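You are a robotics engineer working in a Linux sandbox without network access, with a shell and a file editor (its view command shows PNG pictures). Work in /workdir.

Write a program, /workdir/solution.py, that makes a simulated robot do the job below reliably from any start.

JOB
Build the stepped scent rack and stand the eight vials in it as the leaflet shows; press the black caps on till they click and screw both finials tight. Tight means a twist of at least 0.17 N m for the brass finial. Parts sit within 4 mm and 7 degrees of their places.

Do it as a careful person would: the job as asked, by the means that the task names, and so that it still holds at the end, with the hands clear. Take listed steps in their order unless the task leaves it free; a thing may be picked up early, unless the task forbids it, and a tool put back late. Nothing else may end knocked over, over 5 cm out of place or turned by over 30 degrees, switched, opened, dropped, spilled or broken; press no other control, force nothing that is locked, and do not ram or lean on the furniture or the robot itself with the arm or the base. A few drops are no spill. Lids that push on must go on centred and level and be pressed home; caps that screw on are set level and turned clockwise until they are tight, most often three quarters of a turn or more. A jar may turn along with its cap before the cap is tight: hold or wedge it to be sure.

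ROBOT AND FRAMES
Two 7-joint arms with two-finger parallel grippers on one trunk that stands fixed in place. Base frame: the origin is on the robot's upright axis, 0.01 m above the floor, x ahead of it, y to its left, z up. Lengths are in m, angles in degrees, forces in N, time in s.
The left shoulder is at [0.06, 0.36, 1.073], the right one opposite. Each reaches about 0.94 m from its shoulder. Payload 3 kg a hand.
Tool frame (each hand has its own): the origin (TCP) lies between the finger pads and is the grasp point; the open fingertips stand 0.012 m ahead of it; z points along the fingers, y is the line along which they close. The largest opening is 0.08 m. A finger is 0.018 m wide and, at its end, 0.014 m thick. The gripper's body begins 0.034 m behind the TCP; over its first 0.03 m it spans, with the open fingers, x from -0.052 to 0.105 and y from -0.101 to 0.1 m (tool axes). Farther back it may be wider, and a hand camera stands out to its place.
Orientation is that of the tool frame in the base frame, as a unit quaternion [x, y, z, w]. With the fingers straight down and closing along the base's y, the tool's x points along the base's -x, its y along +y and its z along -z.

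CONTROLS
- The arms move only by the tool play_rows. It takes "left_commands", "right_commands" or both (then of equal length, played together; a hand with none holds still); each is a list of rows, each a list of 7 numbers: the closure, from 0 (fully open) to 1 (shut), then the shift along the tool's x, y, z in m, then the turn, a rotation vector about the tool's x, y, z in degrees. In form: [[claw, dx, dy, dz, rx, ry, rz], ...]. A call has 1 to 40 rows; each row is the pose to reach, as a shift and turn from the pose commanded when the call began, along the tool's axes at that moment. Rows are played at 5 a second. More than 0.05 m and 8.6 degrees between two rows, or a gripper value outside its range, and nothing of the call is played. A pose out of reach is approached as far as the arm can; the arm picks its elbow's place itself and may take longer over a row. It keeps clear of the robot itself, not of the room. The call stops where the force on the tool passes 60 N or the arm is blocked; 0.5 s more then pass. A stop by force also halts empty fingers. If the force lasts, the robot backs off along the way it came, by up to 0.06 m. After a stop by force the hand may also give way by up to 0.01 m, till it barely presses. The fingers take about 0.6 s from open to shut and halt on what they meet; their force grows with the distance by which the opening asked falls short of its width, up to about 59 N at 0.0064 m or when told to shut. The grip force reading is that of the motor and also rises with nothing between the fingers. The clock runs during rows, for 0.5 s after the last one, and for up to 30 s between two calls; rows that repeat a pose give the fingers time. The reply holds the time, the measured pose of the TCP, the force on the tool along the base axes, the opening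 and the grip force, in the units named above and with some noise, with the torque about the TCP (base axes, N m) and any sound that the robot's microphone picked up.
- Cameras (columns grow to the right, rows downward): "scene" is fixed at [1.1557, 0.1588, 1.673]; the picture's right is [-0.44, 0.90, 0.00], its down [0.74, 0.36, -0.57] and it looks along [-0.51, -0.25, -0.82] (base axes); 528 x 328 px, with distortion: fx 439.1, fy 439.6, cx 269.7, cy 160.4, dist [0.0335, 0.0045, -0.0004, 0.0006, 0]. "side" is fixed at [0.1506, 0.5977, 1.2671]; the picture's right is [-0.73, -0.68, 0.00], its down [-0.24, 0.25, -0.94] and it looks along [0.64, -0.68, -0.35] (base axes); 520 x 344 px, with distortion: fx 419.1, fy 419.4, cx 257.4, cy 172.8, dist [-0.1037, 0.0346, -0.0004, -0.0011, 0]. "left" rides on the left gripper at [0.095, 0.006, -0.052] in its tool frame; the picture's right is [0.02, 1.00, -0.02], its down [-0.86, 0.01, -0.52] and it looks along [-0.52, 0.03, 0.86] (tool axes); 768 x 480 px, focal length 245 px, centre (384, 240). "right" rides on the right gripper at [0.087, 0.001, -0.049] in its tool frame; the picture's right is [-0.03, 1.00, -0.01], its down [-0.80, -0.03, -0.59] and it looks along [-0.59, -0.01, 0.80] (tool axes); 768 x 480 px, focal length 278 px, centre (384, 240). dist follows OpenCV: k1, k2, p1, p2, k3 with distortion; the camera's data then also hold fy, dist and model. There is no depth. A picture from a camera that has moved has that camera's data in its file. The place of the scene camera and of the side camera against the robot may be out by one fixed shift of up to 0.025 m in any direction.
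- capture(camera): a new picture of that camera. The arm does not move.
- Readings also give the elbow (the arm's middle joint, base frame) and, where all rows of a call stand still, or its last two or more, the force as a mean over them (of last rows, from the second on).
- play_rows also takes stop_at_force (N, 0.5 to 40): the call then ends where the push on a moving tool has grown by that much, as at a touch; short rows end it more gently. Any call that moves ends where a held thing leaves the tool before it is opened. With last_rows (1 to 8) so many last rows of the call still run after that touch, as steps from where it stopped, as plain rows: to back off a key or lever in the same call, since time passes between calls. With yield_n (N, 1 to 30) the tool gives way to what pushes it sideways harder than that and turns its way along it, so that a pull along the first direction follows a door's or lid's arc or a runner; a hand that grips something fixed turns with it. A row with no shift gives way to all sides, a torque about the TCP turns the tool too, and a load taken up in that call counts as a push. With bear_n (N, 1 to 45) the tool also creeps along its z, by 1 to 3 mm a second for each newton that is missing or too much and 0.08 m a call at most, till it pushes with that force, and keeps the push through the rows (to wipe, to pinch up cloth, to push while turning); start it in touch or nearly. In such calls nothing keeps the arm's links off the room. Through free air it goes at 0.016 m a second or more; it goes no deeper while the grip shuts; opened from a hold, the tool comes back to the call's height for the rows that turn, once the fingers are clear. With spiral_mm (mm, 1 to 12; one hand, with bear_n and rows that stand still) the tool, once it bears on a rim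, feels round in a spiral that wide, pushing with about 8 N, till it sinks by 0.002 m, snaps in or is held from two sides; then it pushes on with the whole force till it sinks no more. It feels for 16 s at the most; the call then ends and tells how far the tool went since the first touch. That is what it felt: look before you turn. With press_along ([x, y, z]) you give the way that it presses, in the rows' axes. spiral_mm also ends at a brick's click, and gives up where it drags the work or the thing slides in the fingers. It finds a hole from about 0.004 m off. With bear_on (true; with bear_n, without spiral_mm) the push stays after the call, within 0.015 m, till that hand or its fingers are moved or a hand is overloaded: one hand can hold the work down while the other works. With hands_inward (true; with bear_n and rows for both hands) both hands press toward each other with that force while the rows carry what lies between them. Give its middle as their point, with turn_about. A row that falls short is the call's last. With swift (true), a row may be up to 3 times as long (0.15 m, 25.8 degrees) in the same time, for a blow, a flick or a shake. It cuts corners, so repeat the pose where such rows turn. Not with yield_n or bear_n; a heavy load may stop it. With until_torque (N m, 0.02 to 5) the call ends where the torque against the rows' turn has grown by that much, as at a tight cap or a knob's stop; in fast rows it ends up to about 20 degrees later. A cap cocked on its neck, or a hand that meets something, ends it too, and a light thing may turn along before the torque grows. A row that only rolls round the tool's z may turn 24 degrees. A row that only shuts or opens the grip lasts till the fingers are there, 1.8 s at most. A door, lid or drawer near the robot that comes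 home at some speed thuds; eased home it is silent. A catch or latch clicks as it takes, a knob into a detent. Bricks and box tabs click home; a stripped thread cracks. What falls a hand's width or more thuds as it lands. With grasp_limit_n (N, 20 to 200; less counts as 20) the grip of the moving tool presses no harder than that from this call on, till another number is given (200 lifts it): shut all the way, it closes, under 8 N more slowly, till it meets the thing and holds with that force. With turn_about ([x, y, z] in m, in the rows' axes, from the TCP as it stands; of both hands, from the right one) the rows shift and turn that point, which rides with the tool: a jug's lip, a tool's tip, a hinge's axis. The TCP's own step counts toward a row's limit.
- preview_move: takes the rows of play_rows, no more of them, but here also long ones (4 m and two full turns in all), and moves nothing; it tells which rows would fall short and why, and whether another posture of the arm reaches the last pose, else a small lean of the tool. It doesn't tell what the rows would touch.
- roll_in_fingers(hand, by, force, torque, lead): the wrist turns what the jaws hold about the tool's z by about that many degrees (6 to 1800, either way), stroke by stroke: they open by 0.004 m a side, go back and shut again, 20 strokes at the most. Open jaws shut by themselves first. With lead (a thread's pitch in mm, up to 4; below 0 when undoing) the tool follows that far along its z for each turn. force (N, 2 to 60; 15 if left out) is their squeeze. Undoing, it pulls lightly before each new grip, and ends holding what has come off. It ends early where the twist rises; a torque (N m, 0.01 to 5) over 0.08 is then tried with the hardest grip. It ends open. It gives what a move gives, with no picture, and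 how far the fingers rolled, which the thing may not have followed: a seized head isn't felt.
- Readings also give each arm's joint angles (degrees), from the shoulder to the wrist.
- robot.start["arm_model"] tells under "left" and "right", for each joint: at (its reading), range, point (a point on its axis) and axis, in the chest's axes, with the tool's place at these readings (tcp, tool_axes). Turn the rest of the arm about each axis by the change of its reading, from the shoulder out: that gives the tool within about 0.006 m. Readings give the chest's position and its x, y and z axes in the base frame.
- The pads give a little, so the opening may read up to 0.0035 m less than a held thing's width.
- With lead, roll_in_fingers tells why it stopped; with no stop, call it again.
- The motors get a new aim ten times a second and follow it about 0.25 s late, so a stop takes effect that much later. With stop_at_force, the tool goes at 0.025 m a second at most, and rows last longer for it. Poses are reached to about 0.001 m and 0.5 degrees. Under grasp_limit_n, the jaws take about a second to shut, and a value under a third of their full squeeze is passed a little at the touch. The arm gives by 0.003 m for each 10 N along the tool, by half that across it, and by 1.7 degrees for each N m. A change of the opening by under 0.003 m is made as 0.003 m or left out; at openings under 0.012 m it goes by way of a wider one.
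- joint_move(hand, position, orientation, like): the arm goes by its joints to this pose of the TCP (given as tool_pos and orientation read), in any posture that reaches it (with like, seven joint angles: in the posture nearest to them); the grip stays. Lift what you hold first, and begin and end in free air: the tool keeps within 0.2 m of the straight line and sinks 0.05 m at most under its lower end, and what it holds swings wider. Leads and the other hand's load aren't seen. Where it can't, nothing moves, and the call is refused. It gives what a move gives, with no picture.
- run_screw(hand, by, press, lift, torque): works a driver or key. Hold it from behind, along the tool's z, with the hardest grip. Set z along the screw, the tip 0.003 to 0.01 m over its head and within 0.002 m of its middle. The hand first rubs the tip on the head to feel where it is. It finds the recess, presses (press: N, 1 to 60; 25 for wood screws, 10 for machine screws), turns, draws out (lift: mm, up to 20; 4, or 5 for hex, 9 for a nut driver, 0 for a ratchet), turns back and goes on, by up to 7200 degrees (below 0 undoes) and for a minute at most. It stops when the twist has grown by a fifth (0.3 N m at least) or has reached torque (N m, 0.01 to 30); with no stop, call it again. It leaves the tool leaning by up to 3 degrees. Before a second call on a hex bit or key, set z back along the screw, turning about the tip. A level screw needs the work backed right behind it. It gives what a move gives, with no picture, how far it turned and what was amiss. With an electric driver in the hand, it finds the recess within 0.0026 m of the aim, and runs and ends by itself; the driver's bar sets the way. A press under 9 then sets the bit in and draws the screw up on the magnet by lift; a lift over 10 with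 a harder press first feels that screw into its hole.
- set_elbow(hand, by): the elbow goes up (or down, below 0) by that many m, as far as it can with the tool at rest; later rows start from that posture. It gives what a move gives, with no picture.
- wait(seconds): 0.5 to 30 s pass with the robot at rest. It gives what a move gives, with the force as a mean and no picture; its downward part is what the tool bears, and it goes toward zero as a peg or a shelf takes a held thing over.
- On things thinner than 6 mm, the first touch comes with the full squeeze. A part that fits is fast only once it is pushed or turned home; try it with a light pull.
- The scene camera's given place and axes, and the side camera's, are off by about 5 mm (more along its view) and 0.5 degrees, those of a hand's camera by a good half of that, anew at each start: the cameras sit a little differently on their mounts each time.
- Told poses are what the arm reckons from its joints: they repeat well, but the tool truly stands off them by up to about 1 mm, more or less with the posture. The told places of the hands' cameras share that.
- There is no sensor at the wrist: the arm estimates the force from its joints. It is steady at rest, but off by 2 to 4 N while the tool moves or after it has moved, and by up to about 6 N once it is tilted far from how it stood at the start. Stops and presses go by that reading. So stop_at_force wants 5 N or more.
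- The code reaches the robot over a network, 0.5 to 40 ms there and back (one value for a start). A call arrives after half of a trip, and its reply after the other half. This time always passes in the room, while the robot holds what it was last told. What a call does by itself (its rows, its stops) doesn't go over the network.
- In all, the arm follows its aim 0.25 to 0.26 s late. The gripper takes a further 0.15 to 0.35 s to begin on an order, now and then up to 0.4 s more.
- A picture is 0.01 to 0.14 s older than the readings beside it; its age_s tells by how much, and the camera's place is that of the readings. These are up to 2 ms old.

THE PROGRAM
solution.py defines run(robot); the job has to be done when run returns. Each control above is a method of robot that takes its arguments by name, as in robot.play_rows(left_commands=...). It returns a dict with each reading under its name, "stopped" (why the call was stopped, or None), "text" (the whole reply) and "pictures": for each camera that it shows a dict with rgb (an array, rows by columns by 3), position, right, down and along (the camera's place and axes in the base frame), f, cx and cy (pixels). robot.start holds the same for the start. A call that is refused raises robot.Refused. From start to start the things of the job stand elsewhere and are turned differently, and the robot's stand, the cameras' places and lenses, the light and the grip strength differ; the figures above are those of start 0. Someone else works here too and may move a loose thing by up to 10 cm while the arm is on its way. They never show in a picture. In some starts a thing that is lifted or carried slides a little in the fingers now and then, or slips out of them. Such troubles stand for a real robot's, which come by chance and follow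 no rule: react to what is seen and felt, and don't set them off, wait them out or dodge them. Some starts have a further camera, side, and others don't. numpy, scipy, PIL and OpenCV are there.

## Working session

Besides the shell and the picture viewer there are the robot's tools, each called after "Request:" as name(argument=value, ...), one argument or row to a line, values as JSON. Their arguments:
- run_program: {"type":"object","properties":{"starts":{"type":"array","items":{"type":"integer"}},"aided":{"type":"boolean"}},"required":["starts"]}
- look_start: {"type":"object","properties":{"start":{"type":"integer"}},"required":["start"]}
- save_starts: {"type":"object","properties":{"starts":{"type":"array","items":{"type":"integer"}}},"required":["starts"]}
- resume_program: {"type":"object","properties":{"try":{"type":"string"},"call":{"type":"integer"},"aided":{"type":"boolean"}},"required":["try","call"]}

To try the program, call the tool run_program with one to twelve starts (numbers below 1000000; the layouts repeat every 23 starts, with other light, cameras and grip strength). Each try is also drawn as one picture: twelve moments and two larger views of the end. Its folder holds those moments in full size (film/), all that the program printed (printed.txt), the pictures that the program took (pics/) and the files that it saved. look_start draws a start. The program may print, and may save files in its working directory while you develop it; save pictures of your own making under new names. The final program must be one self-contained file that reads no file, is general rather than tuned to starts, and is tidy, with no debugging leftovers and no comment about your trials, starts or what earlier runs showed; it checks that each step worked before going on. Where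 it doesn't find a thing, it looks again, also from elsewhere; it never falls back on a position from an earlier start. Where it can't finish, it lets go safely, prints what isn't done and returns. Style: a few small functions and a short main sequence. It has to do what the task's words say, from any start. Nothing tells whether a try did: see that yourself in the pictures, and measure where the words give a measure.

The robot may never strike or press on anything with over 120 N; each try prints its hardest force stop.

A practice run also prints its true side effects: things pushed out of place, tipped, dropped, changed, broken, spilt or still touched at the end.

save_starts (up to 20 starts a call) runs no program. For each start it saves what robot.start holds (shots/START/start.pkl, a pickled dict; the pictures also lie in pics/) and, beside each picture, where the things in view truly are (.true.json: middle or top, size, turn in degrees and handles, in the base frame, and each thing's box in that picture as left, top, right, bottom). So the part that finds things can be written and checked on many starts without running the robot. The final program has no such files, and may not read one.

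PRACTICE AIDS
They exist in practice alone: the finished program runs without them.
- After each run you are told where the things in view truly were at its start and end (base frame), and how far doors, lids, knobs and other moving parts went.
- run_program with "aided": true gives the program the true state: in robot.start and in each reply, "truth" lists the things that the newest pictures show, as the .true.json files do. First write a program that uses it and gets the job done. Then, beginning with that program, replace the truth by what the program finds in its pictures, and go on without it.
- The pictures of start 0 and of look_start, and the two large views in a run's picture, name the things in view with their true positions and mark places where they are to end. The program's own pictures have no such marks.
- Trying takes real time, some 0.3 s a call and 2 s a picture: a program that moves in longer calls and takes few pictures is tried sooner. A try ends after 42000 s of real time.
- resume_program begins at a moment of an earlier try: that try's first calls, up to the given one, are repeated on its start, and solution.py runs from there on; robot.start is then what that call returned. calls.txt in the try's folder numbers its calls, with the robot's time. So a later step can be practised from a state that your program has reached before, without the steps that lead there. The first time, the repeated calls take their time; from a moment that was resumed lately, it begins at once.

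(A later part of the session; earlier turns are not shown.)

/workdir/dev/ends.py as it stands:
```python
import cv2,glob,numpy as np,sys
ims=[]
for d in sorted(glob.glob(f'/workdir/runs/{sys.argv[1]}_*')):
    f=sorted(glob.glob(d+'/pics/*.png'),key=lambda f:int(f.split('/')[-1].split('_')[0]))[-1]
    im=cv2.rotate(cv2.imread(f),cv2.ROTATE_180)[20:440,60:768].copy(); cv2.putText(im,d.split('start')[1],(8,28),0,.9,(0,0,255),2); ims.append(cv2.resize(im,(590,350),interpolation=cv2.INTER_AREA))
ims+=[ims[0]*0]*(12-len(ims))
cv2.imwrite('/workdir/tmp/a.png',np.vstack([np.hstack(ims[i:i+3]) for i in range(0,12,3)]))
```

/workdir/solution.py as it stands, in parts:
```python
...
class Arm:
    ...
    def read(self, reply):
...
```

View /workdir/tmp/a.png

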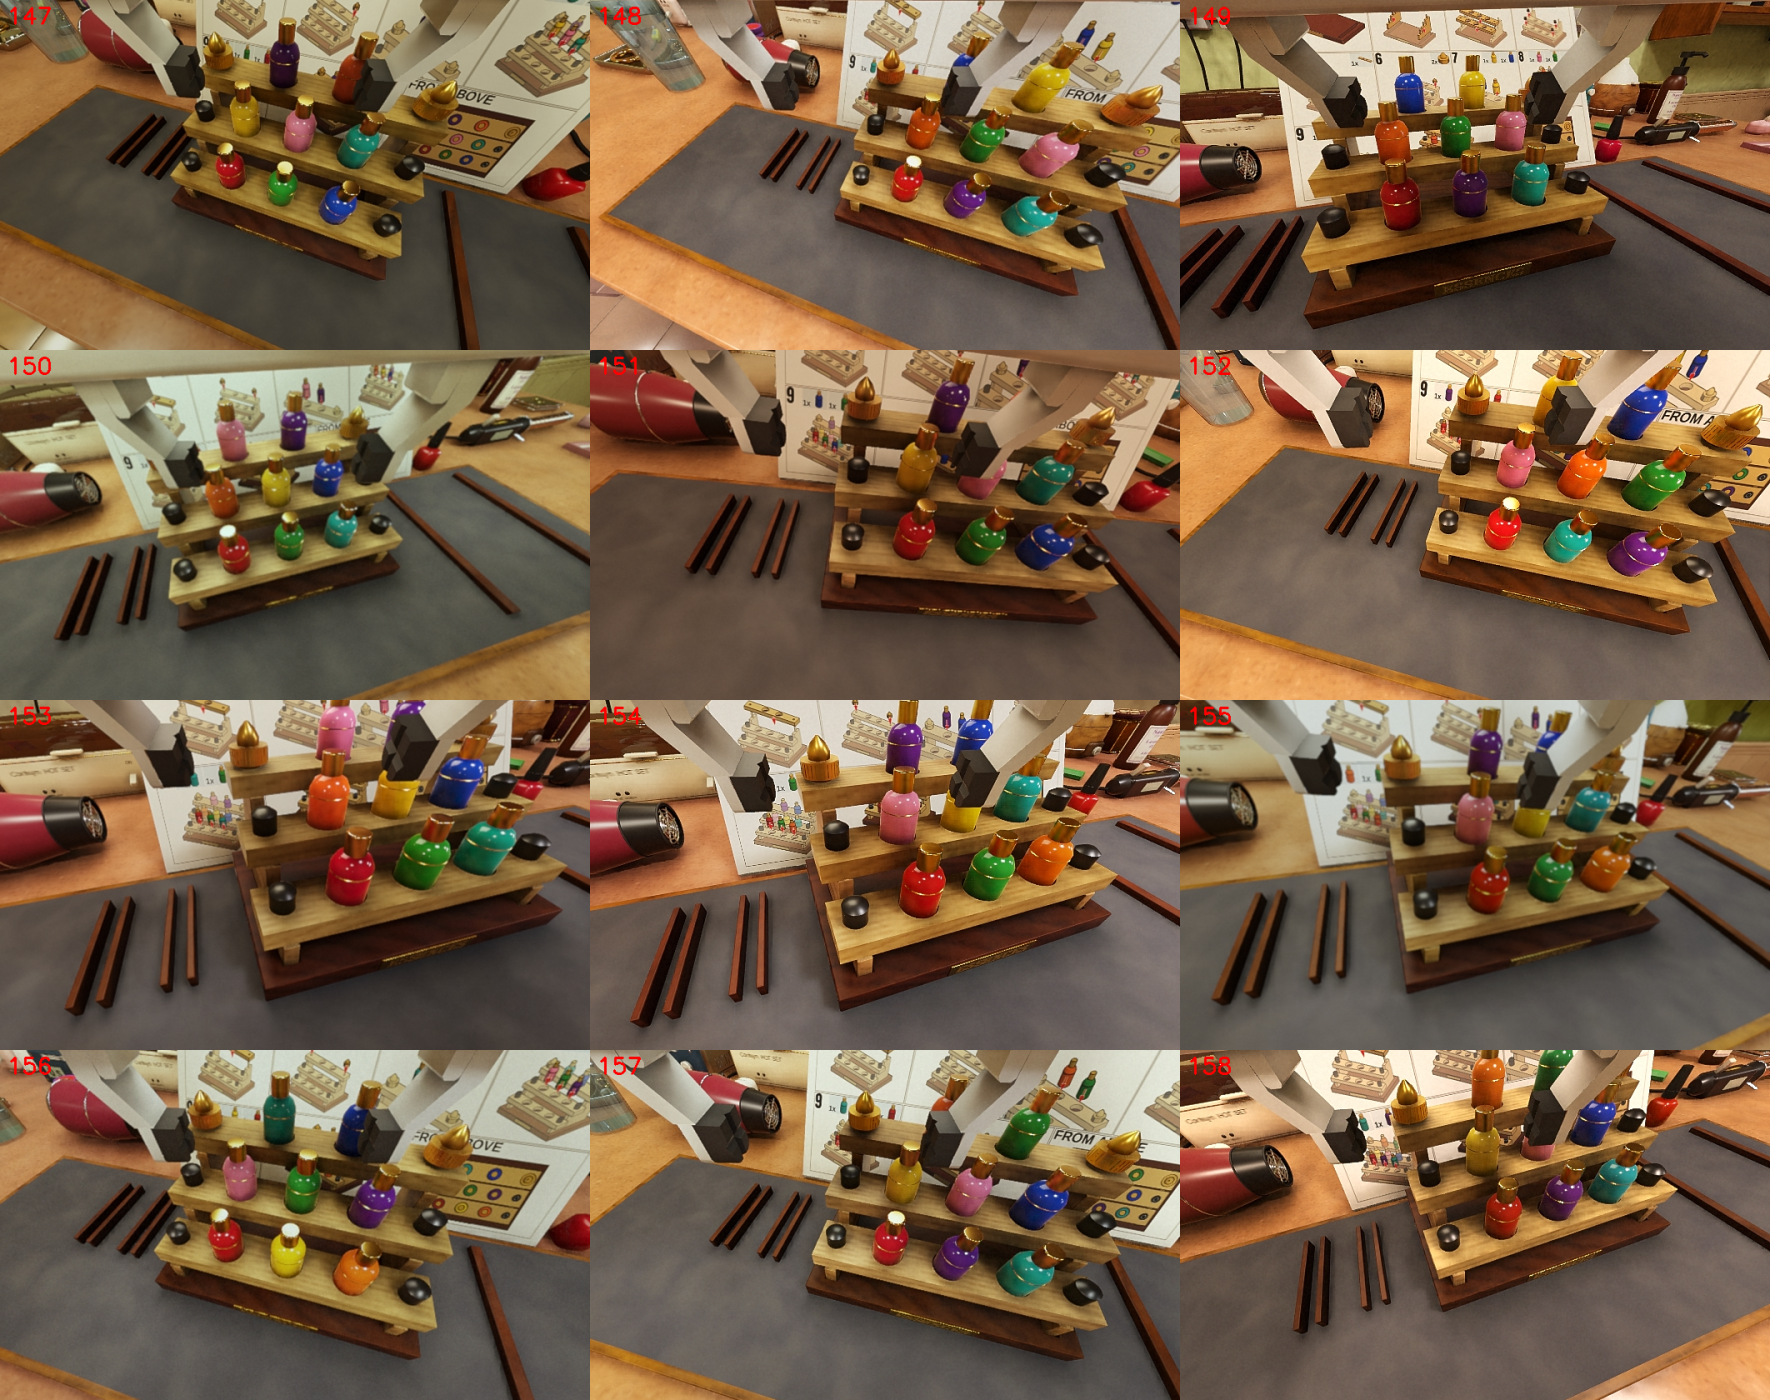

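Request:
run_program(
  starts=[159,160,161,162,163,164,165,166,167,168,169],
)

```text
start 159: the program ran to its end; ended at 1256 s after 731 calls; force stops 0; side effects: none; picture: runs/046_start159/film.png
truly, at the start (base frame, m): stepped side middle [0.773, 0.022, 0.887], turned 96.0 degrees; stepped side middle [0.764, 0.09, 0.887], turned 95.0 degrees; three well rail middle [0.766, -0.365, 0.85], turned 71.0 degrees; red essence vial middle [0.622, 0.153, 0.861], turned -80.0 degrees; teal essence vial middle [0.774, 0.206, 0.861], turned -36.0 degrees; purple essence vial middle [0.703, 0.141, 0.861], turned 41.0 degrees; three well rail middle [0.69, -0.434, 0.849], turned -70.0 degrees; pink essence vial middle [0.648, 0.212, 0.861], turned -161.0 degrees; orange essence vial middle [0.778, 0.151, 0.861], turned 113.0 degrees; green essence vial middle [0.693, 0.185, 0.861], turned 149.0 degrees; two well rail middle [0.843, -0.328, 0.85], turned -98.0 degrees; yellow essence vial middle [0.744, 0.175, 0.861], turned 28.0 degrees; blue essence vial middle [0.647, 0.112, 0.861], turned 0.0 degrees; black pin cap middle [0.681, -0.061, 0.843], turned -164.0 degrees; black pin cap middle [0.678, 0.057, 0.843], turned -18.0 degrees; black pin cap middle [0.637, -0.25, 0.836], turned 65.0 degrees
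truly, at the end (base frame, m): stepped side middle [0.801, -0.197, 0.893], turned -83.0 degrees; stepped side middle [0.779, -0.026, 0.893], turned -83.0 degrees; three well rail middle [0.753, -0.116, 0.875], turned 97.0 degrees; red essence vial middle [0.747, -0.07, 0.898], turned -88.0 degrees; teal essence vial middle [0.753, -0.116, 0.898], turned -29.0 degrees; purple essence vial middle [0.759, -0.161, 0.898], turned 19.0 degrees; three well rail middle [0.79, -0.112, 0.902], turned -83.0 degrees; pink essence vial middle [0.785, -0.066, 0.924], turned 146.0 degrees; orange essence vial middle [0.79, -0.112, 0.924], turned 105.0 degrees; green essence vial middle [0.795, -0.158, 0.924], turned 126.0 degrees; two well rail middle [0.828, -0.107, 0.929], turned -83.0 degrees; yellow essence vial middle [0.825, -0.08, 0.951], turned 20.0 degrees; blue essence vial middle [0.831, -0.132, 0.951], turned -37.0 degrees; black pin cap middle [0.763, -0.201, 0.89], turned -156.0 degrees; black pin cap middle [0.741, -0.03, 0.89], turned -87.0 degrees; black pin cap middle [0.801, -0.197, 0.916], turned 117.0 degrees
brass finial: tight at 0.37 N m
brass finial: tight at 0.37 N m
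Done: the rack is built and the vials stand in it.

start 160: the program ran to its end; ended at 1131 s after 651 calls; force stops 0; side effects: none; picture: runs/046_start160/film.png
truly, at the start (base frame, m): stepped side middle [0.758, -0.162, 0.888], turned 94.0 degrees; stepped side middle [0.74, -0.074, 0.888], turned 88.0 degrees; three well rail middle [0.703, -0.553, 0.849], turned 77.0 degrees; red essence vial middle [0.777, -0.043, 0.861], turned 92.0 degrees; teal essence vial middle [0.697, 0.015, 0.861], turned 88.0 degrees; purple essence vial middle [0.652, 0.008, 0.861], turned -90.0 degrees; three well rail middle [0.629, -0.547, 0.849], turned 83.0 degrees; pink essence vial middle [0.614, -0.036, 0.861], turned -35.0 degrees; orange essence vial middle [0.737, 0.009, 0.861], turned 76.0 degrees; green essence vial middle [0.653, -0.035, 0.861], turned 30.0 degrees; two well rail middle [0.778, -0.561, 0.849], turned 84.0 degrees; yellow essence vial middle [0.624, -0.072, 0.861], turned 5.0 degrees; blue essence vial middle [0.734, -0.027, 0.861], turned 81.0 degrees; black pin cap middle [0.596, -0.415, 0.843], turned -75.0 degrees; black pin cap middle [0.597, -0.276, 0.843], turned -145.0 degrees; black pin cap middle [0.647, -0.121, 0.843], turned -98.0 degrees
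truly, at the end (base frame, m): stepped side middle [0.751, -0.209, 0.894], turned -92.0 degrees; stepped side middle [0.745, -0.384, 0.894], turned -92.0 degrees; three well rail middle [0.748, -0.297, 0.903], turned 88.0 degrees; red essence vial middle [0.712, -0.248, 0.898], turned 76.0 degrees; teal essence vial middle [0.709, -0.295, 0.898], turned 72.0 degrees; purple essence vial middle [0.708, -0.342, 0.898], turned -122.0 degrees; three well rail middle [0.71, -0.295, 0.876], turned 88.0 degrees; pink essence vial middle [0.749, -0.25, 0.926], turned -52.0 degrees; orange essence vial middle [0.749, -0.296, 0.926], turned 59.0 degrees; green essence vial middle [0.747, -0.344, 0.926], turned -17.0 degrees; two well rail middle [0.787, -0.298, 0.93], turned 88.0 degrees; yellow essence vial middle [0.788, -0.27, 0.953], turned -42.0 degrees; blue essence vial middle [0.785, -0.325, 0.953], turned -11.0 degrees; black pin cap middle [0.706, -0.383, 0.89], turned -75.0 degrees; black pin cap middle [0.745, -0.384, 0.918], turned -116.0 degrees; black pin cap middle [0.751, -0.209, 0.918], turned -161.0 degrees
brass finial: tight at 0.38 N m
brass finial: tight at 0.46 N m
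Done: the rack is built and the vials stand in it.

start 161: the program ran to its end; ended at 1645 s after 975 calls; force stops 0; side effects: none; picture: runs/046_start161/film.png
truly, at the start (base frame, m): stepped side middle [0.776, 0.078, 0.871], turned 96.0 degrees; stepped side middle [0.77, 0.129, 0.871], turned 96.0 degrees; three well rail middle [0.84, -0.324, 0.832], turned 94.0 degrees; red essence vial middle [0.627, 0.212, 0.844], turned -22.0 degrees; teal essence vial middle [0.82, 0.229, 0.844], turned 35.0 degrees; pink essence vial middle [0.726, 0.234, 0.844], turned 70.0 degrees; three well rail middle [0.664, -0.407, 0.822], turned -82.0 degrees; green essence vial middle [0.834, 0.166, 0.844], turned -101.0 degrees; purple essence vial middle [0.679, 0.225, 0.844], turned -112.0 degrees; yellow essence vial middle [0.771, 0.177, 0.844], turned 162.0 degrees; two well rail middle [0.765, -0.379, 0.831], turned 101.0 degrees; orange essence vial middle [0.633, 0.104, 0.844], turned 163.0 degrees; blue essence vial middle [0.628, 0.166, 0.844], turned -63.0 degrees; black pin cap middle [0.681, 0.034, 0.826], turned -66.0 degrees; black pin cap middle [0.669, 0.103, 0.826], turned 158.0 degrees; black pin cap middle [0.71, -0.25, 0.826], turned 172.0 degrees
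truly, at the end (base frame, m): stepped side middle [0.789, 0.009, 0.877], turned -84.0 degrees; stepped side middle [0.809, -0.168, 0.877], turned -84.0 degrees; three well rail middle [0.76, -0.084, 0.859], turned 96.0 degrees; red essence vial middle [0.755, -0.038, 0.882], turned -17.0 degrees; teal essence vial middle [0.76, -0.084, 0.882], turned 39.0 degrees; pink essence vial middle [0.766, -0.131, 0.882], turned 60.0 degrees; three well rail middle [0.8, -0.08, 0.886], turned -84.0 degrees; green essence vial middle [0.795, -0.034, 0.909], turned -95.0 degrees; purple essence vial middle [0.8, -0.081, 0.909], turned -166.0 degrees; yellow essence vial middle [0.805, -0.127, 0.909], turned 130.0 degrees; two well rail middle [0.838, -0.075, 0.914], turned 96.0 degrees; orange essence vial middle [0.836, -0.047, 0.937], turned 155.0 degrees; blue essence vial middle [0.84, -0.103, 0.937], turned -72.0 degrees; black pin cap middle [0.769, -0.172, 0.873], turned -45.0 degrees; black pin cap middle [0.809, -0.168, 0.901], turned 179.0 degrees; black pin cap middle [0.789, 0.009, 0.901], turned 118.0 degrees
brass finial: tight at 0.38 N m
brass finial: tight at 0.51 N m
orange vial: it does not go into its place
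Done: the rack is built and the vials stand in it.

start 162: the program ran to its end; ended at 1157 s after 672 calls; force stops 0; side effects: none; picture: runs/046_start162/film.png
truly, at the start (base frame, m): stepped side middle [0.761, -0.104, 0.874], turned 85.0 degrees; stepped side middle [0.765, -0.053, 0.874], turned 85.0 degrees; three well rail middle [0.751, -0.495, 0.835], turned 88.0 degrees; red essence vial middle [0.652, 0.075, 0.847], turned 12.0 degrees; green essence vial middle [0.82, -0.003, 0.847], turned -91.0 degrees; orange essence vial middle [0.708, 0.024, 0.847], turned -30.0 degrees; three well rail middle [0.63, -0.488, 0.835], turned 78.0 degrees; pink essence vial middle [0.663, -0.042, 0.847], turned 162.0 degrees; yellow essence vial middle [0.752, 0.043, 0.847], turned -1.0 degrees; teal essence vial middle [0.699, 0.068, 0.847], turned -170.0 degrees; two well rail middle [0.686, -0.493, 0.835], turned 83.0 degrees; purple essence vial middle [0.769, -0.007, 0.847], turned 10.0 degrees; blue essence vial middle [0.657, 0.006, 0.847], turned -158.0 degrees; black pin cap middle [0.604, -0.08, 0.821], turned -12.0 degrees; black pin cap middle [0.6, -0.289, 0.829], turned 122.0 degrees; black pin cap middle [0.635, -0.232, 0.829], turned 85.0 degrees
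truly, at the end (base frame, m): stepped side middle [0.759, -0.172, 0.88], turned -95.0 degrees; stepped side middle [0.744, -0.349, 0.88], turned -95.0 degrees; three well rail middle [0.713, -0.257, 0.862], turned 85.0 degrees; red essence vial middle [0.717, -0.21, 0.885], turned -23.0 degrees; green essence vial middle [0.713, -0.257, 0.885], turned -146.0 degrees; orange essence vial middle [0.709, -0.304, 0.885], turned -65.0 degrees; three well rail middle [0.752, -0.261, 0.889], turned 85.0 degrees; pink essence vial middle [0.756, -0.214, 0.912], turned 127.0 degrees; yellow essence vial middle [0.752, -0.26, 0.912], turned -21.0 degrees; teal essence vial middle [0.747, -0.307, 0.912], turned 138.0 degrees; two well rail middle [0.79, -0.264, 0.917], turned 85.0 degrees; purple essence vial middle [0.792, -0.237, 0.94], turned -10.0 degrees; blue essence vial middle [0.788, -0.292, 0.94], turned 168.0 degrees; black pin cap middle [0.759, -0.172, 0.904], turned 13.0 degrees; black pin cap middle [0.719, -0.169, 0.876], turned 102.0 degrees; black pin cap middle [0.744, -0.349, 0.904], turned 96.0 degrees
brass finial: tight at 0.39 N m
brass finial: tight at 0.40 N m
Done: the rack is built and the vials stand in it.

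start 163: the program ran to its end; ended at 1241 s after 693 calls; force stops 0; side effects: none; picture: runs/046_start163/film.png
truly, at the start (base frame, m): stepped side middle [0.721, -0.133, 0.886], turned 88.0 degrees; stepped side middle [0.726, -0.055, 0.886], turned 86.0 degrees; three well rail middle [0.661, -0.517, 0.847], turned 90.0 degrees; red essence vial middle [0.804, 0.031, 0.859], turned 7.0 degrees; teal essence vial middle [0.746, -0.004, 0.859], turned -89.0 degrees; purple essence vial middle [0.794, -0.019, 0.859], turned 67.0 degrees; three well rail middle [0.574, -0.493, 0.847], turned 82.0 degrees; pink essence vial middle [0.68, 0.084, 0.859], turned -36.0 degrees; orange essence vial middle [0.616, 0.085, 0.859], turned -49.0 degrees; green essence vial middle [0.601, 0.037, 0.859], turned -153.0 degrees; two well rail middle [0.751, -0.506, 0.847], turned 98.0 degrees; yellow essence vial middle [0.682, -0.016, 0.859], turned 161.0 degrees; blue essence vial middle [0.603, -0.023, 0.859], turned 71.0 degrees; black pin cap middle [0.569, -0.267, 0.841], turned -175.0 degrees; black pin cap middle [0.582, -0.3, 0.841], turned -164.0 degrees; black pin cap middle [0.593, -0.116, 0.841], turned -125.0 degrees
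truly, at the end (base frame, m): stepped side middle [0.722, -0.174, 0.892], turned -94.0 degrees; stepped side middle [0.711, -0.351, 0.892], turned -94.0 degrees; three well rail middle [0.678, -0.26, 0.874], turned 86.0 degrees; red essence vial middle [0.68, -0.213, 0.896], turned -42.0 degrees; teal essence vial middle [0.678, -0.26, 0.896], turned -106.0 degrees; purple essence vial middle [0.675, -0.308, 0.896], turned 47.0 degrees; three well rail middle [0.717, -0.263, 0.901], turned 86.0 degrees; pink essence vial middle [0.72, -0.215, 0.924], turned -55.0 degrees; orange essence vial middle [0.717, -0.262, 0.924], turned -67.0 degrees; green essence vial middle [0.714, -0.31, 0.924], turned 173.0 degrees; two well rail middle [0.756, -0.266, 0.929], turned 86.0 degrees; yellow essence vial middle [0.757, -0.238, 0.951], turned 142.0 degrees; blue essence vial middle [0.753, -0.293, 0.951], turned 52.0 degrees; black pin cap middle [0.683, -0.172, 0.888], turned 166.0 degrees; black pin cap middle [0.672, -0.349, 0.888], turned -136.0 degrees; black pin cap middle [0.711, -0.351, 0.916], turned 156.0 degrees
brass finial: tight at 0.39 N m
brass finial: tight at 0.41 N m
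Done: the rack is built and the vials stand in it.

start 164: the program ran to its end; ended at 1389 s after 761 calls; force stops 0; side effects: none; picture: runs/046_start164/film.png
truly, at the start (base frame, m): stepped side middle [0.747, 0.059, 0.889], turned 91.0 degrees; stepped side middle [0.747, 0.11, 0.889], turned 91.0 degrees; three well rail middle [0.718, -0.348, 0.85], turned 91.0 degrees; red essence vial middle [0.695, 0.215, 0.862], turned -86.0 degrees; teal essence vial middle [0.726, 0.158, 0.862], turned 127.0 degrees; purple essence vial middle [0.744, 0.235, 0.862], turned 129.0 degrees; three well rail middle [0.61, -0.389, 0.846], turned 94.0 degrees; pink essence vial middle [0.684, 0.152, 0.862], turned -72.0 degrees; orange essence vial middle [0.782, 0.172, 0.862], turned 73.0 degrees; green essence vial middle [0.628, 0.2, 0.862], turned -2.0 degrees; two well rail middle [0.779, -0.335, 0.85], turned 84.0 degrees; yellow essence vial middle [0.623, 0.114, 0.862], turned 46.0 degrees; blue essence vial middle [0.618, 0.16, 0.862], turned 152.0 degrees; black pin cap middle [0.588, -0.074, 0.836], turned -88.0 degrees; black pin cap middle [0.656, 0.071, 0.844], turned 166.0 degrees; black pin cap middle [0.59, -0.168, 0.836], turned -8.0 degrees
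truly, at the end (base frame, m): stepped side middle [0.756, -0.189, 0.895], turned -89.0 degrees; stepped side middle [0.752, -0.01, 0.895], turned -90.0 degrees; three well rail middle [0.715, -0.1, 0.877], turned 91.0 degrees; red essence vial middle [0.713, -0.052, 0.9], turned -85.0 degrees; teal essence vial middle [0.715, -0.1, 0.9], turned 128.0 degrees; purple essence vial middle [0.716, -0.147, 0.9], turned 145.0 degrees; three well rail middle [0.754, -0.099, 0.905], turned 91.0 degrees; pink essence vial middle [0.754, -0.052, 0.927], turned -70.0 degrees; orange essence vial middle [0.754, -0.1, 0.927], turned 74.0 degrees; green essence vial middle [0.755, -0.147, 0.927], turned -46.0 degrees; two well rail middle [0.794, -0.098, 0.932], turned 91.0 degrees; yellow essence vial middle [0.793, -0.07, 0.955], turned 32.0 degrees; blue essence vial middle [0.795, -0.125, 0.955], turned 123.0 degrees; black pin cap middle [0.756, -0.189, 0.919], turned -72.0 degrees; black pin cap middle [0.712, -0.01, 0.891], turned -148.0 degrees; black pin cap middle [0.752, -0.01, 0.919], turned 24.0 degrees
brass finial: tight at 0.38 N m
brass finial: tight at 0.26 N m
Done: the rack is built and the vials stand in it.

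start 165: the program ran to its end; ended at 1385 s after 824 calls; force stops 0; side effects: none; picture: runs/046_start165/film.png
truly, at the start (base frame, m): stepped side middle [0.778, -0.038, 0.885], turned 94.0 degrees; stepped side middle [0.766, 0.031, 0.885], turned 96.0 degrees; three well rail middle [0.773, -0.41, 0.848], turned 103.0 degrees; red essence vial middle [0.705, 0.069, 0.859], turned 44.0 degrees; purple essence vial middle [0.691, 0.152, 0.859], turned -67.0 degrees; teal essence vial middle [0.647, 0.152, 0.859], turned 3.0 degrees; three well rail middle [0.71, -0.401, 0.848], turned 107.0 degrees; yellow essence vial middle [0.733, 0.147, 0.859], turned 165.0 degrees; pink essence vial middle [0.816, 0.086, 0.859], turned -20.0 degrees; blue essence vial middle [0.659, 0.09, 0.859], turned -94.0 degrees; two well rail middle [0.864, -0.387, 0.848], turned 103.0 degrees; orange essence vial middle [0.754, 0.11, 0.859], turned 177.0 degrees; green essence vial middle [0.808, 0.145, 0.859], turned -124.0 degrees; black pin cap middle [0.636, -0.224, 0.834], turned 0.0 degrees; black pin cap middle [0.71, -0.272, 0.841], turned -158.0 degrees; black pin cap middle [0.641, -0.07, 0.841], turned -52.0 degrees
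truly, at the end (base frame, m): stepped side middle [0.802, -0.255, 0.891], turned -84.0 degrees; stepped side middle [0.784, -0.084, 0.891], turned -84.0 degrees; three well rail middle [0.755, -0.173, 0.873], turned 96.0 degrees; red essence vial middle [0.749, -0.128, 0.895], turned 6.0 degrees; purple essence vial middle [0.754, -0.173, 0.895], turned -77.0 degrees; teal essence vial middle [0.759, -0.219, 0.895], turned -20.0 degrees; three well rail middle [0.793, -0.17, 0.9], turned 96.0 degrees; yellow essence vial middle [0.788, -0.123, 0.922], turned 126.0 degrees; pink essence vial middle [0.794, -0.17, 0.922], turned -74.0 degrees; blue essence vial middle [0.798, -0.215, 0.922], turned -118.0 degrees; two well rail middle [0.831, -0.166, 0.927], turned 96.0 degrees; orange essence vial middle [0.829, -0.14, 0.949], turned 138.0 degrees; green essence vial middle [0.834, -0.193, 0.949], turned -133.0 degrees; black pin cap middle [0.784, -0.084, 0.914], turned 20.0 degrees; black pin cap middle [0.764, -0.259, 0.888], turned -148.0 degrees; black pin cap middle [0.802, -0.255, 0.914], turned -61.0 degrees
brass finial: tight at 0.39 N m
brass finial: tight at 0.40 N m
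Done: the rack is built and the vials stand in it.

start 166: the program ran to its end; ended at 1925 s after 1100 calls; force stops 0; side effects: none; picture: runs/046_start166/film.png
truly, at the start (base frame, m): stepped side middle [0.835, 0.139, 0.886], turned 97.0 degrees; stepped side middle [0.819, 0.163, 0.886], turned 95.0 degrees; three well rail middle [0.929, -0.231, 0.85], turned -80.0 degrees; red essence vial middle [0.78, 0.252, 0.861], turned 4.0 degrees; green essence vial middle [0.709, 0.18, 0.861], turned 9.0 degrees; teal essence vial middle [0.706, 0.304, 0.861], turned 31.0 degrees; three well rail middle [0.787, -0.269, 0.85], turned 101.0 degrees; orange essence vial middle [0.842, 0.325, 0.861], turned 49.0 degrees; yellow essence vial middle [0.746, 0.27, 0.861], turned 68.0 degrees; blue essence vial middle [0.806, 0.277, 0.861], turned 40.0 degrees; two well rail middle [0.857, -0.243, 0.85], turned -85.0 degrees; pink essence vial middle [0.892, 0.243, 0.861], turned 20.0 degrees; purple essence vial middle [0.692, 0.246, 0.861], turned 178.0 degrees; black pin cap middle [0.684, 0.084, 0.836], turned 148.0 degrees; black pin cap middle [0.731, 0.075, 0.844], turned 164.0 degrees; black pin cap middle [0.701, -0.07, 0.836], turned 164.0 degrees
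truly, at the end (base frame, m): stepped side middle [0.85, 0.076, 0.892], turned -84.0 degrees; stepped side middle [0.868, -0.09, 0.892], turned -84.0 degrees; three well rail middle [0.86, -0.007, 0.901], turned -84.0 degrees; red essence vial middle [0.818, 0.033, 0.896], turned 10.0 degrees; green essence vial middle [0.822, -0.011, 0.896], turned 15.0 degrees; teal essence vial middle [0.828, -0.055, 0.896], turned 22.0 degrees; three well rail middle [0.823, -0.011, 0.875], turned 96.0 degrees; orange essence vial middle [0.855, 0.037, 0.922], turned 67.0 degrees; yellow essence vial middle [0.86, -0.007, 0.922], turned 59.0 degrees; blue essence vial middle [0.864, -0.052, 0.922], turned 4.0 degrees; two well rail middle [0.897, -0.003, 0.927], turned -84.0 degrees; pink essence vial middle [0.895, 0.024, 0.948], turned -34.0 degrees; purple essence vial middle [0.899, -0.029, 0.948], turned 163.0 degrees; black pin cap middle [0.85, 0.076, 0.915], turned 109.0 degrees; black pin cap middle [0.813, 0.072, 0.889], turned -174.0 degrees; black pin cap middle [0.831, -0.094, 0.889], turned 170.0 degrees
oak side: it slipped out of the fingers
oak side: it slipped out of the fingers
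brass finial: tight at 0.35 N m
brass finial: tight at 0.32 N m
Done: the rack is built and the vials stand in it.

start 167: the program ran to its end; ended at 1334 s after 775 calls; force stops 0; side effects: none; picture: runs/046_start167/film.png
truly, at the start (base frame, m): stepped side middle [0.739, -0.064, 0.881], turned 93.0 degrees; stepped side middle [0.737, -0.014, 0.881], turned 93.0 degrees; three well rail middle [0.723, -0.452, 0.842], turned 87.0 degrees; red essence vial middle [0.674, 0.115, 0.854], turned -50.0 degrees; green essence vial middle [0.63, 0.105, 0.854], turned -135.0 degrees; orange essence vial middle [0.764, 0.048, 0.854], turned 12.0 degrees; three well rail middle [0.642, -0.462, 0.842], turned 84.0 degrees; pink essence vial middle [0.596, -0.003, 0.854], turned -132.0 degrees; yellow essence vial middle [0.785, 0.076, 0.854], turned -10.0 degrees; teal essence vial middle [0.661, 0.036, 0.854], turned 43.0 degrees; two well rail middle [0.785, -0.445, 0.842], turned 80.0 degrees; purple essence vial middle [0.714, 0.108, 0.854], turned 10.0 degrees; blue essence vial middle [0.725, 0.034, 0.854], turned 111.0 degrees; black pin cap middle [0.638, -0.014, 0.836], turned -90.0 degrees; black pin cap middle [0.579, -0.077, 0.828], turned 85.0 degrees; black pin cap middle [0.652, -0.185, 0.836], turned -180.0 degrees
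truly, at the end (base frame, m): stepped side middle [0.754, -0.306, 0.886], turned -88.0 degrees; stepped side middle [0.746, -0.131, 0.886], turned -88.0 degrees; three well rail middle [0.75, -0.219, 0.896], turned 92.0 degrees; red essence vial middle [0.71, -0.174, 0.891], turned -62.0 degrees; green essence vial middle [0.712, -0.22, 0.891], turned -147.0 degrees; orange essence vial middle [0.714, -0.267, 0.891], turned -16.0 degrees; three well rail middle [0.712, -0.22, 0.868], turned 92.0 degrees; pink essence vial middle [0.749, -0.172, 0.918], turned -145.0 degrees; yellow essence vial middle [0.75, -0.219, 0.918], turned -53.0 degrees; teal essence vial middle [0.752, -0.266, 0.918], turned 15.0 degrees; two well rail middle [0.789, -0.217, 0.923], turned 92.0 degrees; purple essence vial middle [0.788, -0.19, 0.945], turned -2.0 degrees; blue essence vial middle [0.79, -0.244, 0.945], turned 98.0 degrees; black pin cap middle [0.754, -0.306, 0.91], turned -90.0 degrees; black pin cap middle [0.746, -0.131, 0.91], turned 88.0 degrees; black pin cap middle [0.708, -0.133, 0.883], turned -178.0 degrees
black cap: it is lost, or lies where no hand can get at it
brass finial: tight at 0.37 N m
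brass finial: tight at 0.37 N m
Done: the rack is built and the vials stand in it.

start 168: the program ran to its end; ended at 1533 s after 859 calls; force stops 0; side effects: none; picture: runs/046_start168/film.png
truly, at the start (base frame, m): stepped side middle [0.754, 0.045, 0.875], turned 91.0 degrees; stepped side middle [0.756, 0.096, 0.875], turned 94.0 degrees; three well rail middle [0.817, -0.349, 0.837], turned 91.0 degrees; red essence vial middle [0.726, 0.168, 0.848], turned -82.0 degrees; teal essence vial middle [0.688, 0.123, 0.848], turned -56.0 degrees; purple essence vial middle [0.792, 0.214, 0.848], turned 160.0 degrees; three well rail middle [0.656, -0.356, 0.837], turned 90.0 degrees; pink essence vial middle [0.679, 0.181, 0.848], turned 103.0 degrees; orange essence vial middle [0.747, 0.125, 0.848], turned 39.0 degrees; green essence vial middle [0.651, 0.11, 0.848], turned -77.0 degrees; two well rail middle [0.734, -0.378, 0.837], turned 107.0 degrees; yellow essence vial middle [0.619, 0.144, 0.848], turned 29.0 degrees; blue essence vial middle [0.792, 0.164, 0.848], turned 151.0 degrees; black pin cap middle [0.768, 0.003, 0.83], turned 167.0 degrees; black pin cap middle [0.599, 0.06, 0.823], turned -129.0 degrees; black pin cap middle [0.654, -0.096, 0.83], turned 114.0 degrees
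truly, at the end (base frame, m): stepped side middle [0.774, -0.211, 0.88], turned -87.0 degrees; stepped side middle [0.766, -0.038, 0.88], turned -87.0 degrees; three well rail middle [0.77, -0.124, 0.889], turned 93.0 degrees; red essence vial middle [0.73, -0.079, 0.885], turned -84.0 degrees; teal essence vial middle [0.733, -0.125, 0.885], turned -68.0 degrees; purple essence vial middle [0.734, -0.172, 0.885], turned 147.0 degrees; three well rail middle [0.733, -0.126, 0.863], turned 93.0 degrees; pink essence vial middle [0.769, -0.077, 0.911], turned 46.0 degrees; orange essence vial middle [0.769, -0.123, 0.911], turned -4.0 degrees; green essence vial middle [0.772, -0.17, 0.911], turned -104.0 degrees; two well rail middle [0.809, -0.123, 0.916], turned 93.0 degrees; yellow essence vial middle [0.807, -0.096, 0.938], turned 31.0 degrees; blue essence vial middle [0.809, -0.15, 0.938], turned 137.0 degrees; black pin cap middle [0.766, -0.038, 0.904], turned -35.0 degrees; black pin cap middle [0.774, -0.211, 0.904], turned -126.0 degrees; black pin cap middle [0.728, -0.04, 0.877], turned 102.0 degrees
brass finial: tight at 0.40 N m
brass finial: tight at 0.45 N m
Done: the rack is built and the vials stand in it.

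start 169: the program ran to its end; ended at 1395 s after 851 calls; force stops 0; side effects: none; picture: runs/046_start169/film.png
truly, at the start (base frame, m): stepped side middle [0.818, -0.184, 0.869], turned 87.0 degrees; stepped side middle [0.821, -0.136, 0.869], turned 87.0 degrees; three well rail middle [0.83, -0.565, 0.833], turned 87.0 degrees; red essence vial middle [0.706, 0.004, 0.844], turned -69.0 degrees; purple essence vial middle [0.693, -0.091, 0.844], turned 59.0 degrees; teal essence vial middle [0.75, -0.1, 0.844], turned -135.0 degrees; three well rail middle [0.692, -0.565, 0.833], turned 102.0 degrees; orange essence vial middle [0.83, -0.035, 0.844], turned -166.0 degrees; green essence vial middle [0.763, -0.043, 0.844], turned -80.0 degrees; pink essence vial middle [0.888, -0.075, 0.844], turned 15.0 degrees; two well rail middle [0.773, -0.547, 0.833], turned 88.0 degrees; blue essence vial middle [0.876, -0.041, 0.844], turned -120.0 degrees; yellow essence vial middle [0.73, -0.061, 0.844], turned 108.0 degrees; black pin cap middle [0.649, -0.342, 0.819], turned -50.0 degrees; black pin cap middle [0.682, -0.354, 0.827], turned 104.0 degrees; black pin cap middle [0.649, -0.414, 0.819], turned 2.0 degrees
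truly, at the end (base frame, m): stepped side middle [0.82, -0.247, 0.875], turned -93.0 degrees; stepped side middle [0.81, -0.414, 0.875], turned -94.0 degrees; three well rail middle [0.816, -0.331, 0.884], turned 87.0 degrees; red essence vial middle [0.78, -0.284, 0.879], turned -88.0 degrees; purple essence vial middle [0.779, -0.328, 0.879], turned 56.0 degrees; teal essence vial middle [0.777, -0.373, 0.879], turned -153.0 degrees; three well rail middle [0.778, -0.328, 0.858], turned 87.0 degrees; orange essence vial middle [0.818, -0.286, 0.905], turned 146.0 degrees; green essence vial middle [0.815, -0.33, 0.905], turned -99.0 degrees; pink essence vial middle [0.814, -0.375, 0.905], turned -18.0 degrees; two well rail middle [0.853, -0.333, 0.91], turned 87.0 degrees; blue essence vial middle [0.853, -0.307, 0.931], turned -140.0 degrees; yellow essence vial middle [0.85, -0.358, 0.931], turned 119.0 degrees; black pin cap middle [0.81, -0.414, 0.897], turned -39.0 degrees; black pin cap middle [0.783, -0.245, 0.872], turned 86.0 degrees; black pin cap middle [0.773, -0.411, 0.872], turned -22.0 degrees
black cap: the fingers do not hold it
brass finial: tight at 0.22 N m
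brass finial: tight at 0.26 N m
Done: the rack is built and the vials stand in it.
```

```bash
cd /workdir; python dev/ends.py 046; cmp solution.py runs/046_start169/solution.py && cmp solution.py runs/045_start147/solution.py && echo same; grep -nE "#" solution.py | grep -v -- "-----" | cut -c1-170; grep -nE "print\(|open\(|truth|pickle" solution.py
```

```text
same
22:NOWHERE = np.eye(4)  # the pose of a part that has yet to be found
111:        self.creases = np.zeros((0, 4, 3))  # point, tangent and the normals of both faces
112:        self.flanks = np.zeros((0, 6))  # point on the axis, radius and the profile's slope
219:SPAN = 90.0  # from the middle of the rack to a side
221:STEPS = ((-40.0, 27.5), (0.0, 55.7), (40.0, 84.0))  # place of the pin and height of the step, front to back
230:    shape.creases = shape.creases[shape.creases[:, 0, 0] < 71 * shape.size]  # the back edge merges with the leaflet's
262:    return shape.solid((90, -900, -9), (600, -260, 85)).solid((160, 160, -9), (600, 900, 90))  # room for other things
528:SURE = 0.62  # share of an outline that lies on edges when a part is well seen
639:    if 0 < support < SURE and part.kind != "base":  # it may lean on something
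764:TOUCH = 6.0  # N
876:STROKE_STEP = 7.5  # degrees
1020:    height = 10 if part.kind in WELLS and abs(resting[2, 2]) > 0.5 else 3  # a rail may lie on the battens
1036:    heading = math.radians(180 if tilt_of(part.pose) < 135 else 100)  # of its top when it lies: to the robot, or aside
1039:            rests += [(shifted(pose, 0.05 * X), 20)] * (part.kind in ROUND)  # what rolls is kept from the edge
1062:        part.pose = NOWHERE  # it may have been seen wrongly, so it is sought afresh
1273:PROUD = {"cap": 2 * MM, "finial": 6.1 * MM}  # how far above its seat a part rests before it is fastened
1274:PRESS = 53.0  # N, the most that a cap is pressed with
1275:TIGHT, FIRM = 0.19, 0.3  # N m; the twist is read with noise, so low readings count only as a mean of three
1359:    if depth and arm.load.kind == "finial":  # it sinks by too little to go by a height that was only seen
1467:            print(f"{part.name}: tight at {max(held, *twists[-3:]):.2f} N m")
1503:            print(why)
1546:        print("Done: the rack is built and the vials stand in it.")
1548:        print(f"Not done: {trouble}. Not fitted: {', '.join(part.name for part in loose)}.")
```

View /workdir/tmp/a.png

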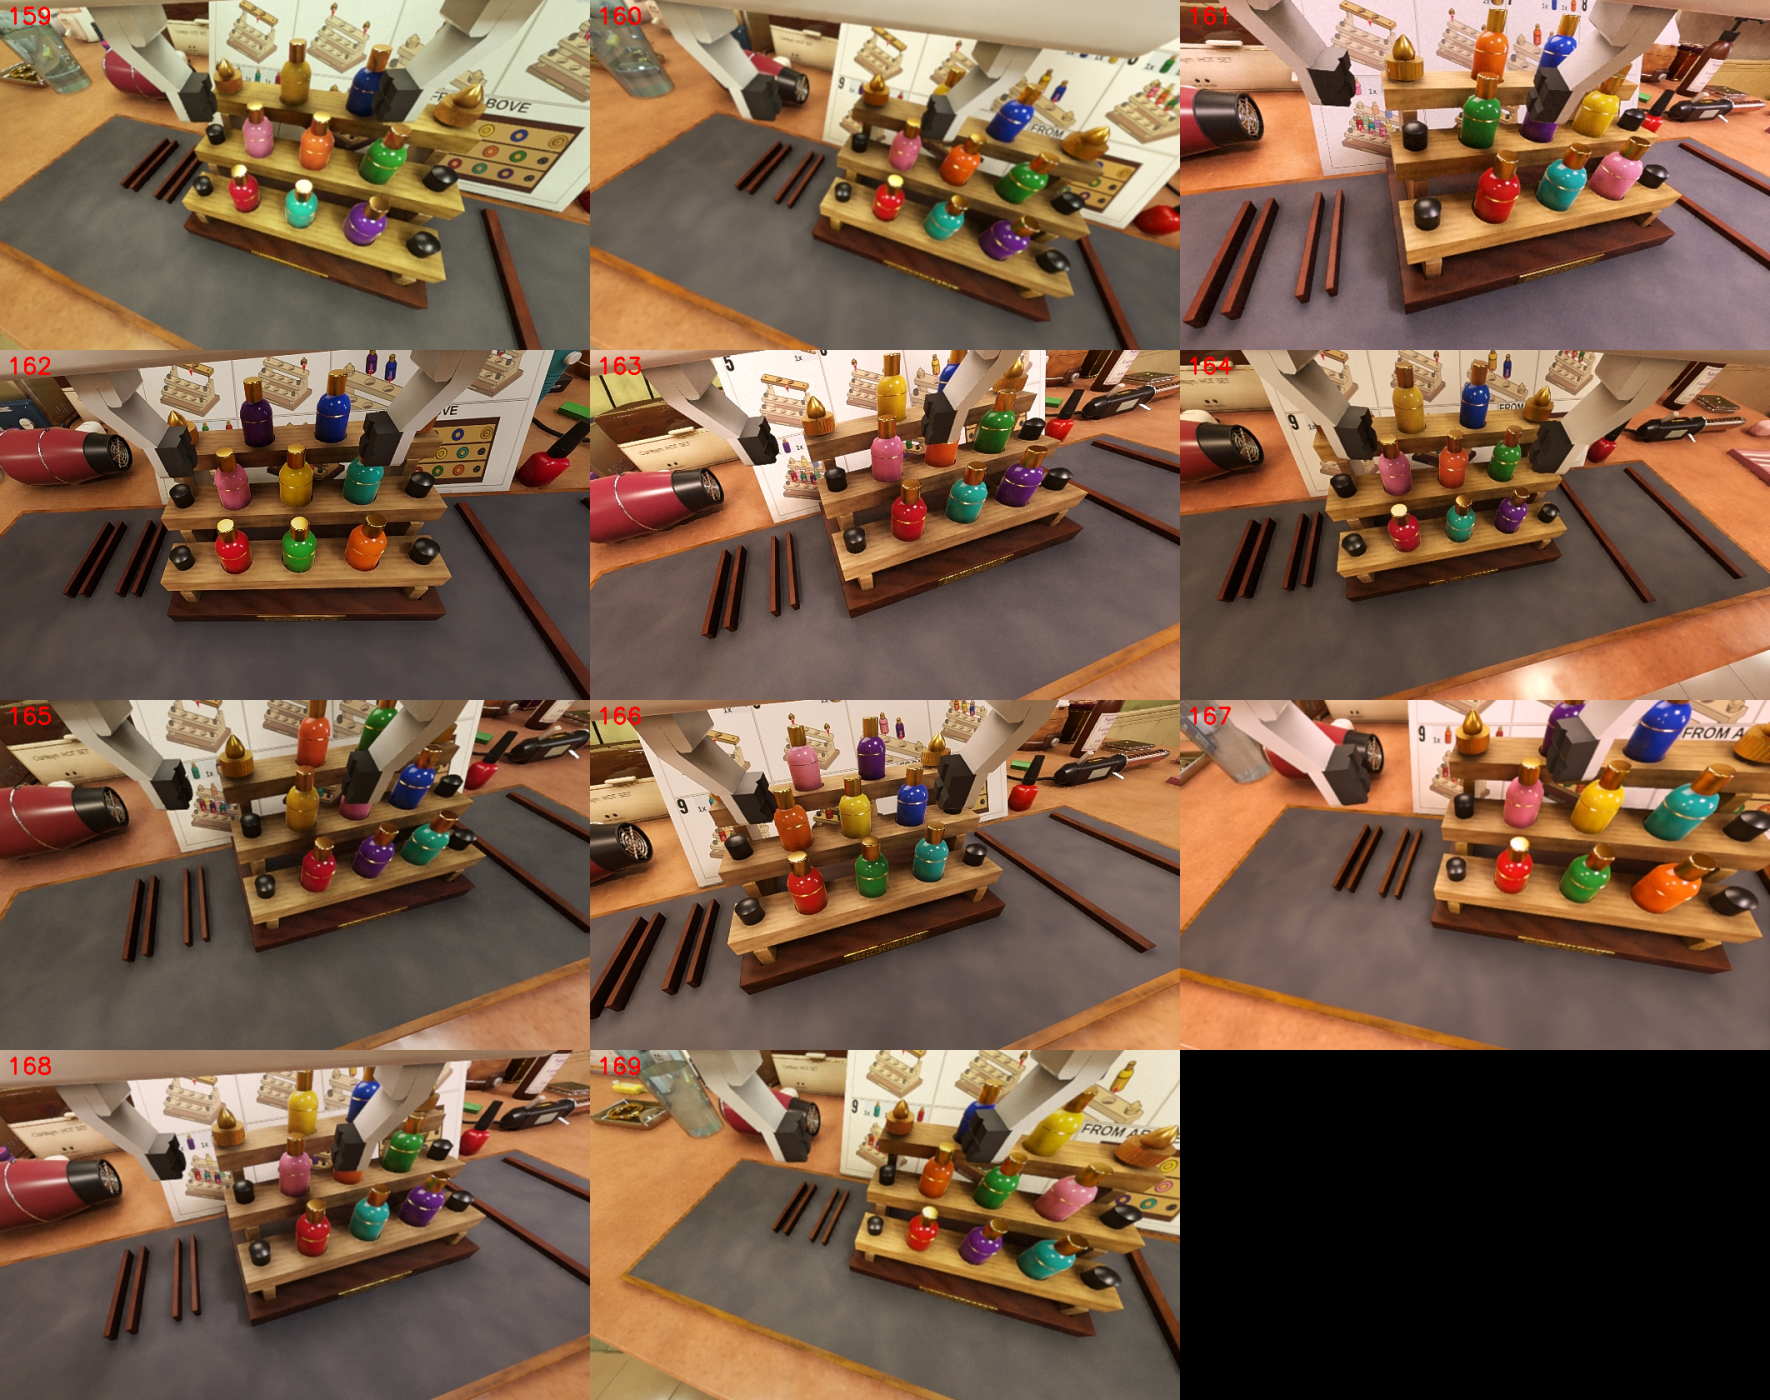

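```bash
cd /workdir && cmp solution.py tmp/final_v3.py && echo identical && python3 -c "import ast;ast.parse(open('solution.py').read());print('parses')" && wc -l solution.py && grep -nE "open\(|np\.load|imread|pickle|truth" solution.py | head
```

```text
identical
parses
1548 solution.py
```

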